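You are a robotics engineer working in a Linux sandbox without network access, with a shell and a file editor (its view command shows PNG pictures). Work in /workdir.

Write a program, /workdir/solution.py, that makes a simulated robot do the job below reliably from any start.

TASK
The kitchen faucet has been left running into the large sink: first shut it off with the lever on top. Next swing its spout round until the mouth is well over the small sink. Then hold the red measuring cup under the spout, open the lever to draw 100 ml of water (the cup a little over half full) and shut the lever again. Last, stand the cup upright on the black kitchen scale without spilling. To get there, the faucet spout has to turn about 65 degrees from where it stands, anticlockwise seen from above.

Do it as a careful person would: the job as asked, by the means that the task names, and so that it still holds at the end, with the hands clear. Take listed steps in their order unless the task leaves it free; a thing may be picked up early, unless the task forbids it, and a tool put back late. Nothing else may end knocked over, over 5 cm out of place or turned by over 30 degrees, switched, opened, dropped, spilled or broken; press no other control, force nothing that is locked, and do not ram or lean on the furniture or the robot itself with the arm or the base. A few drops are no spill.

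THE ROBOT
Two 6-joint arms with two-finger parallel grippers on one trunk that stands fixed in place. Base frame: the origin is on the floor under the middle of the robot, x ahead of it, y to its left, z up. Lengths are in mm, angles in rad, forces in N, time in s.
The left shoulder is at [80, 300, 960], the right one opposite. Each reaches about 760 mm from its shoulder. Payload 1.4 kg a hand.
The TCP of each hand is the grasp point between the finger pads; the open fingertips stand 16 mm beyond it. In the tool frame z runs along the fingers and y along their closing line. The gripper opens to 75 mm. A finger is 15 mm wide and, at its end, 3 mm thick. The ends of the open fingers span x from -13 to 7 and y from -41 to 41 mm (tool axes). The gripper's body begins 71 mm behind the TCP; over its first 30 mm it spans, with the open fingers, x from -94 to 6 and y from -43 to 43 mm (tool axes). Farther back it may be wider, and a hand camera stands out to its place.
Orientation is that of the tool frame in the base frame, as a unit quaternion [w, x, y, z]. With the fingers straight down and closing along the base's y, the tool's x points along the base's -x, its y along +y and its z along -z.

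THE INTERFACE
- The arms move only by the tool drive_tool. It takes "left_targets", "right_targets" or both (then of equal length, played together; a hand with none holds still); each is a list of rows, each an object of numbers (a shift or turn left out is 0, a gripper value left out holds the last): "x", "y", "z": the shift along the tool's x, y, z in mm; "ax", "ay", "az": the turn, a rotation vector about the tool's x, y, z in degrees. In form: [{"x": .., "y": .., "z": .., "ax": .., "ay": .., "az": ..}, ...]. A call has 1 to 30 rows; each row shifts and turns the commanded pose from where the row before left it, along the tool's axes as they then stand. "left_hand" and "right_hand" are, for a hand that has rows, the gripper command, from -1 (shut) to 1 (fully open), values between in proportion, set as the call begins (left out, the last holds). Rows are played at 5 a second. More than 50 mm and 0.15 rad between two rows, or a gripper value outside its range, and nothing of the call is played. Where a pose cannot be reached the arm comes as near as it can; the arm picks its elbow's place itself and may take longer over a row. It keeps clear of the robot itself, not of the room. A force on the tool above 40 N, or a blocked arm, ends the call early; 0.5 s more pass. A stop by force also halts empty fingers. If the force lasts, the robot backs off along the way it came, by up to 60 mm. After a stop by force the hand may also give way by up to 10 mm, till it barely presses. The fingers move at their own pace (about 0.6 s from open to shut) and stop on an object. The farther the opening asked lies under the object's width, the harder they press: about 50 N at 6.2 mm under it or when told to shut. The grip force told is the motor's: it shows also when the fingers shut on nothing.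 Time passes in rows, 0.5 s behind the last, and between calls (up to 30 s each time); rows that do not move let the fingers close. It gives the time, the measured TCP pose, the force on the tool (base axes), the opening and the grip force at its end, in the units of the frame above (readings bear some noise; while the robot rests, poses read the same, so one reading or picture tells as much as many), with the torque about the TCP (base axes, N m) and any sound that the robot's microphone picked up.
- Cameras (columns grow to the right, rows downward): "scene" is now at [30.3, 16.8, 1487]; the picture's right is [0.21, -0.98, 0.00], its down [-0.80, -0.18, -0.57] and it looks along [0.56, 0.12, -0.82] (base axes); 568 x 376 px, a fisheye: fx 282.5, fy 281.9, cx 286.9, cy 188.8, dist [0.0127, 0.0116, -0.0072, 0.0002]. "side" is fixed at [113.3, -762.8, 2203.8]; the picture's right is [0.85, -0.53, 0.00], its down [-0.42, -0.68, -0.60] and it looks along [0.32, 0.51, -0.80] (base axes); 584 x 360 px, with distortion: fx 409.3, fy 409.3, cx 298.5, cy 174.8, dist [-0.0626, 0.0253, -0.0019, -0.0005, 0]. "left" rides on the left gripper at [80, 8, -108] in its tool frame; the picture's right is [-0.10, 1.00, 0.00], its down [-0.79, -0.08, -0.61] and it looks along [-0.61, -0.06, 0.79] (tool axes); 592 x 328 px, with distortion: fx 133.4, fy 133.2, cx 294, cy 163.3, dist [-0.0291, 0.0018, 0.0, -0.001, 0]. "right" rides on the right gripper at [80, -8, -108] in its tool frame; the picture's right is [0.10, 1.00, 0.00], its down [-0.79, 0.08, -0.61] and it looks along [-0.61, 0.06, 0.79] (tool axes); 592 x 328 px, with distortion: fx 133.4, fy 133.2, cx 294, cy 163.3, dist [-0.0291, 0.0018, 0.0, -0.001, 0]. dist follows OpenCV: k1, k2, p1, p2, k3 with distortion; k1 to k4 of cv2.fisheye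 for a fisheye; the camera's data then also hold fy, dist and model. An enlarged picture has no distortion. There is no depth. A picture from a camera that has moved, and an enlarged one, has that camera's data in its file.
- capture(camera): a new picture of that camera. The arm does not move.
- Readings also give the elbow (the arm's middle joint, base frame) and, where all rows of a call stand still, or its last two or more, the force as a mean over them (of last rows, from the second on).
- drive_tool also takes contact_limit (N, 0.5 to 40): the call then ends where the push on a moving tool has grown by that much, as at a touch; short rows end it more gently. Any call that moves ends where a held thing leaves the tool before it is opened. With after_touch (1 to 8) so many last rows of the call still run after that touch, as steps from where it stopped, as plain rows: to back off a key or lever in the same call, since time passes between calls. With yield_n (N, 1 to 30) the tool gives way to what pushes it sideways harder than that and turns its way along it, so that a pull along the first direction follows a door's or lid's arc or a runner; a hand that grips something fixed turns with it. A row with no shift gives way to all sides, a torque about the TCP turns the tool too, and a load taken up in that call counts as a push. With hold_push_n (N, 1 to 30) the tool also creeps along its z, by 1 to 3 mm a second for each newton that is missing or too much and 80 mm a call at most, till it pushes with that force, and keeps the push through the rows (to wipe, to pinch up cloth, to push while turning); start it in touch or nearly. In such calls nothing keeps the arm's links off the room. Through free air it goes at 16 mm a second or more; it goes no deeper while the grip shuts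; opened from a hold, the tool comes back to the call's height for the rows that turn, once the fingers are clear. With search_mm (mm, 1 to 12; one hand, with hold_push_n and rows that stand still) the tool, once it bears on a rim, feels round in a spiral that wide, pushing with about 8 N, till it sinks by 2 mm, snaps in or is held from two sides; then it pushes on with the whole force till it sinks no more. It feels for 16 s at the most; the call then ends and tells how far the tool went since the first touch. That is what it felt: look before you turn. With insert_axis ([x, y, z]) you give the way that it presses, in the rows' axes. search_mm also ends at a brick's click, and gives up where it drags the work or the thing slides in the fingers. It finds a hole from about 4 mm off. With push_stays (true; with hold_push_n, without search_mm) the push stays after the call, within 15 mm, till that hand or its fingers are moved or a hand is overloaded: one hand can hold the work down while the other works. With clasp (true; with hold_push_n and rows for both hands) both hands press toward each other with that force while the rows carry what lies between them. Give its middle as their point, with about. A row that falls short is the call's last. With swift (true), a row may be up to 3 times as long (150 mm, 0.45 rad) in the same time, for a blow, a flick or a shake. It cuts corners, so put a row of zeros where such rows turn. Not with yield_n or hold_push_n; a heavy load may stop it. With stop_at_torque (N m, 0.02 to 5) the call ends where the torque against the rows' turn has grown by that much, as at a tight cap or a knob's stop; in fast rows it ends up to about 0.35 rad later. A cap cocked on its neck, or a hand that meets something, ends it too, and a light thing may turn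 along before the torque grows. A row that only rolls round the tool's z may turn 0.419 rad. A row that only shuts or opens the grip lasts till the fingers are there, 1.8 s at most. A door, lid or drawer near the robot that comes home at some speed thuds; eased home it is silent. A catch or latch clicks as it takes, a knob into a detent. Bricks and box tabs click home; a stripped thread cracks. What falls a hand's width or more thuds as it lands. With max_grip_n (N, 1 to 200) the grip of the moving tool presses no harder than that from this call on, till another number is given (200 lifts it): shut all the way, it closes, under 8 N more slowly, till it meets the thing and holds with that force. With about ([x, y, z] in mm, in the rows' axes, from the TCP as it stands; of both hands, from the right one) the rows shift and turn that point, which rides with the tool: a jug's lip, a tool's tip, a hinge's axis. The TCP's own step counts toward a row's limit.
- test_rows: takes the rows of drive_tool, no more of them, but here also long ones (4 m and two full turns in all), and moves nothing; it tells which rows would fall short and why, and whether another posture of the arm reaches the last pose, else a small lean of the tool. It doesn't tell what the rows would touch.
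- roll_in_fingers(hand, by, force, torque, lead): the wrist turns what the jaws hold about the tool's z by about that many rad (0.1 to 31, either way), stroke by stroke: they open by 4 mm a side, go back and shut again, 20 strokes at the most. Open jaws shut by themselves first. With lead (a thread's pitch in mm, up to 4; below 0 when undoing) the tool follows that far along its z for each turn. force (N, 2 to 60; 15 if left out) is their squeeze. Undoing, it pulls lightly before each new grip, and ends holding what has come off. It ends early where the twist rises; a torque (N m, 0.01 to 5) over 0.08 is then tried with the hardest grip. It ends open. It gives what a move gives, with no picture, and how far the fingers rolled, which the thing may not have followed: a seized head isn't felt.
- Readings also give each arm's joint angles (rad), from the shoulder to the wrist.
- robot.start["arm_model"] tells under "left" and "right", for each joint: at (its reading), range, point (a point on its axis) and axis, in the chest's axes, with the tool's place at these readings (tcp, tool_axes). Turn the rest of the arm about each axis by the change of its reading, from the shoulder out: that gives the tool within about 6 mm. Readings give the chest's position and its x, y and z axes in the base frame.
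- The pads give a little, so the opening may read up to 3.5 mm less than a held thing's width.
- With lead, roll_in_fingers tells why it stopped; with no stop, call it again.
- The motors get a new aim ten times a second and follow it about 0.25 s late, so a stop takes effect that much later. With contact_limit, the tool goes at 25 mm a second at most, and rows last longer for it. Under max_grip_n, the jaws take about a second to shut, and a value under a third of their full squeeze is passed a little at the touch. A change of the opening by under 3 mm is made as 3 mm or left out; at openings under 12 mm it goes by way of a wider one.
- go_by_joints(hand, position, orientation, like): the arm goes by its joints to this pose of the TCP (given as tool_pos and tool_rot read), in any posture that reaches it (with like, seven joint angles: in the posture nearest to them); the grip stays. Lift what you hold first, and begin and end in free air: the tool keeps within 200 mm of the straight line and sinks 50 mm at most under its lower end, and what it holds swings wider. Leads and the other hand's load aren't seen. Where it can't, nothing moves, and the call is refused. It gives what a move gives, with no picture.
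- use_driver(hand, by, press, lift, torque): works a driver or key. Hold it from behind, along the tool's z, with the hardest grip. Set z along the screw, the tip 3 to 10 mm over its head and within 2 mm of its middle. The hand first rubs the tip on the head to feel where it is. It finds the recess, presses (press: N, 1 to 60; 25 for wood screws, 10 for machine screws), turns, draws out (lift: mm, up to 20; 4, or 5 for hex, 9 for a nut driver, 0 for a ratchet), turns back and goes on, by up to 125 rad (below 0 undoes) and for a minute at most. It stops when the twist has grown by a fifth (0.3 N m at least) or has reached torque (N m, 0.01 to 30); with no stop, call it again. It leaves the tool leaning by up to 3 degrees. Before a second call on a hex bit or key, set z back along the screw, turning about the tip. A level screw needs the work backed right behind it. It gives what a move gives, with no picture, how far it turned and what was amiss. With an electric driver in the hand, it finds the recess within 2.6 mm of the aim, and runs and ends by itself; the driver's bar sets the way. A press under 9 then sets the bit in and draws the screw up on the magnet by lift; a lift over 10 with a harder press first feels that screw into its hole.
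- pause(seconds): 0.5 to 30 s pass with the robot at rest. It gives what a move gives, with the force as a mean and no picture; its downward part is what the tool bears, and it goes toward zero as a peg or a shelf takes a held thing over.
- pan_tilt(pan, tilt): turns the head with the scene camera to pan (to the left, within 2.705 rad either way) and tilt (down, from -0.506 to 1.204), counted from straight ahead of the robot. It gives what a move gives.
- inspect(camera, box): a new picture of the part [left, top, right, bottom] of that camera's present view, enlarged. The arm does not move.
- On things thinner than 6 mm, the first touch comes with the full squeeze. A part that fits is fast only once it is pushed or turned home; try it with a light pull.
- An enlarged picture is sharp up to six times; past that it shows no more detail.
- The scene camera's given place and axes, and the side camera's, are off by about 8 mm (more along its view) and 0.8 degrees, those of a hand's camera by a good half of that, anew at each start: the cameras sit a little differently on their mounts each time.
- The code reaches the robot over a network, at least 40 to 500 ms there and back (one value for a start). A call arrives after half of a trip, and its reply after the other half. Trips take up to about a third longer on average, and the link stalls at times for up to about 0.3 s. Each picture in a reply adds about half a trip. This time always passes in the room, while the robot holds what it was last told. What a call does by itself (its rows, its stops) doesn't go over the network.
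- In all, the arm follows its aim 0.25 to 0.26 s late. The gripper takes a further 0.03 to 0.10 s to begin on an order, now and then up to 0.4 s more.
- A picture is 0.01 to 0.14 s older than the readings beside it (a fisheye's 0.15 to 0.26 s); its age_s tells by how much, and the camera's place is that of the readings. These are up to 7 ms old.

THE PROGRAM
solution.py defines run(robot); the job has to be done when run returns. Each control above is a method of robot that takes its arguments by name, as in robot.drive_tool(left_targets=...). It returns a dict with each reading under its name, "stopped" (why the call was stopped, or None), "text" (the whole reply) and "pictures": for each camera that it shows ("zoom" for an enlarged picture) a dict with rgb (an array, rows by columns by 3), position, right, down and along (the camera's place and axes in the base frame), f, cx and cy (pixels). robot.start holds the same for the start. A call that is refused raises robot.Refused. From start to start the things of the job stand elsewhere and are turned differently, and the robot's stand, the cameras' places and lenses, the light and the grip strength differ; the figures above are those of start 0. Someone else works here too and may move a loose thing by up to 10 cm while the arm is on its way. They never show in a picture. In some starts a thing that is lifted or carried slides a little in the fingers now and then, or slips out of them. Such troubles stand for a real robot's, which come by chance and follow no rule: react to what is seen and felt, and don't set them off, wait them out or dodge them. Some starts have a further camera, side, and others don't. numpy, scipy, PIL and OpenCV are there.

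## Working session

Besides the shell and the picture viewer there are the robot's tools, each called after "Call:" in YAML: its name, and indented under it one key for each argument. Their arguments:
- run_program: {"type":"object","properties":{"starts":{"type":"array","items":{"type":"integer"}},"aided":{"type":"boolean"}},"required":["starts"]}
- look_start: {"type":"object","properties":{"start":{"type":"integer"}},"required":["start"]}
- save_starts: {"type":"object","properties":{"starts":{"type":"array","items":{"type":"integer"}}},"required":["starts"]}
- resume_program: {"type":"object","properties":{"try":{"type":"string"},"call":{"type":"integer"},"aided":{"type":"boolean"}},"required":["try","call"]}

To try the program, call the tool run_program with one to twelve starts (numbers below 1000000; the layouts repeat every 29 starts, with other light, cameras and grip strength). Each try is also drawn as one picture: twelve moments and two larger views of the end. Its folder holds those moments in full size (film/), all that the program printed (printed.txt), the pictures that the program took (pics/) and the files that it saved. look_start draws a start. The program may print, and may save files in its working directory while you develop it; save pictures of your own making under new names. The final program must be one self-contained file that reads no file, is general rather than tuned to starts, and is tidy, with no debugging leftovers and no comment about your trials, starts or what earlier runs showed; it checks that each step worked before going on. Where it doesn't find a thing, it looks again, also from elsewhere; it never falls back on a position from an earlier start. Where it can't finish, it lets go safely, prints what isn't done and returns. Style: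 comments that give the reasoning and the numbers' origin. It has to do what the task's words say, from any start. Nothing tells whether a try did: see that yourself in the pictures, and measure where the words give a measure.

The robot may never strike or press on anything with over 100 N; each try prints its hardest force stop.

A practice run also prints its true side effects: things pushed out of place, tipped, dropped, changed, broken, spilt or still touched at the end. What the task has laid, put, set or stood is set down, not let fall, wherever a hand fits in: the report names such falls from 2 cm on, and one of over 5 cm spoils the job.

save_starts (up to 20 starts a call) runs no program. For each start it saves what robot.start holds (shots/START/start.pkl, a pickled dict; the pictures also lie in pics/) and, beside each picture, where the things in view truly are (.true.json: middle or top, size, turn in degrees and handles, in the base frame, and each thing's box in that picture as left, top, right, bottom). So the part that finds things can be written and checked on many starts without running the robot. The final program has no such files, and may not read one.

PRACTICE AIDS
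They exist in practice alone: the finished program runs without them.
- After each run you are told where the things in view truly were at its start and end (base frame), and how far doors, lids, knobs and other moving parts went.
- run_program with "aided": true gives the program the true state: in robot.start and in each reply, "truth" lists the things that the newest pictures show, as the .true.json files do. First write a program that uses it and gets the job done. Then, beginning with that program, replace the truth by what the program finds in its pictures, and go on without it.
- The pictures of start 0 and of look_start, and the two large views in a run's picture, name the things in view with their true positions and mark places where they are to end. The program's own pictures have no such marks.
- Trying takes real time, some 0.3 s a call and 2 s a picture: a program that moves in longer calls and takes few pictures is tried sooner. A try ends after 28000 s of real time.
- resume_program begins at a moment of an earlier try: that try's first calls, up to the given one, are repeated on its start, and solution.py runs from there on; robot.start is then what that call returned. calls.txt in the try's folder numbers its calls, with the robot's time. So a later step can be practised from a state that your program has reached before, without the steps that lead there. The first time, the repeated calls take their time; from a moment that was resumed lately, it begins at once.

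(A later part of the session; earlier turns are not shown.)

View /workdir/v/slides039.png

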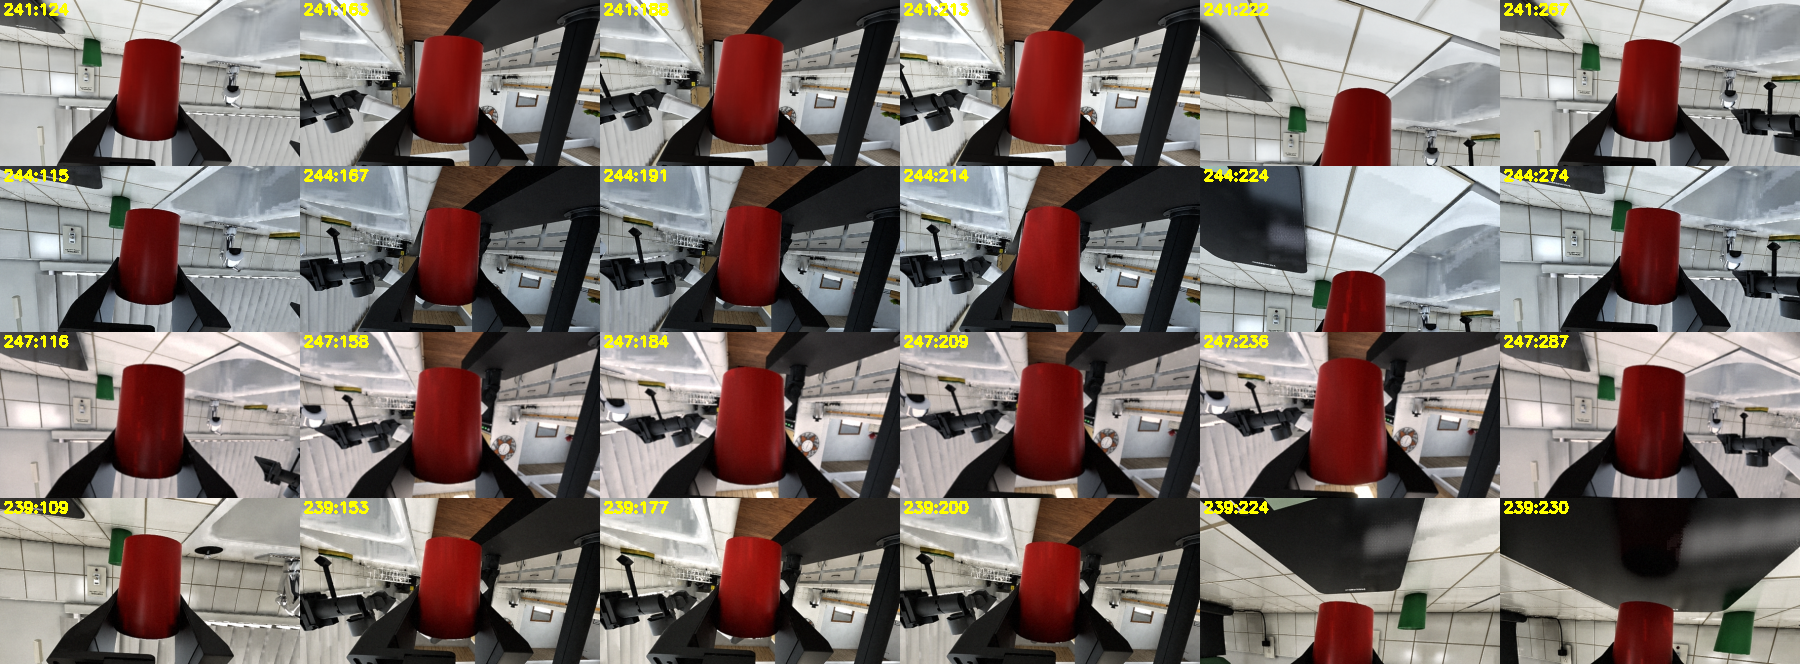

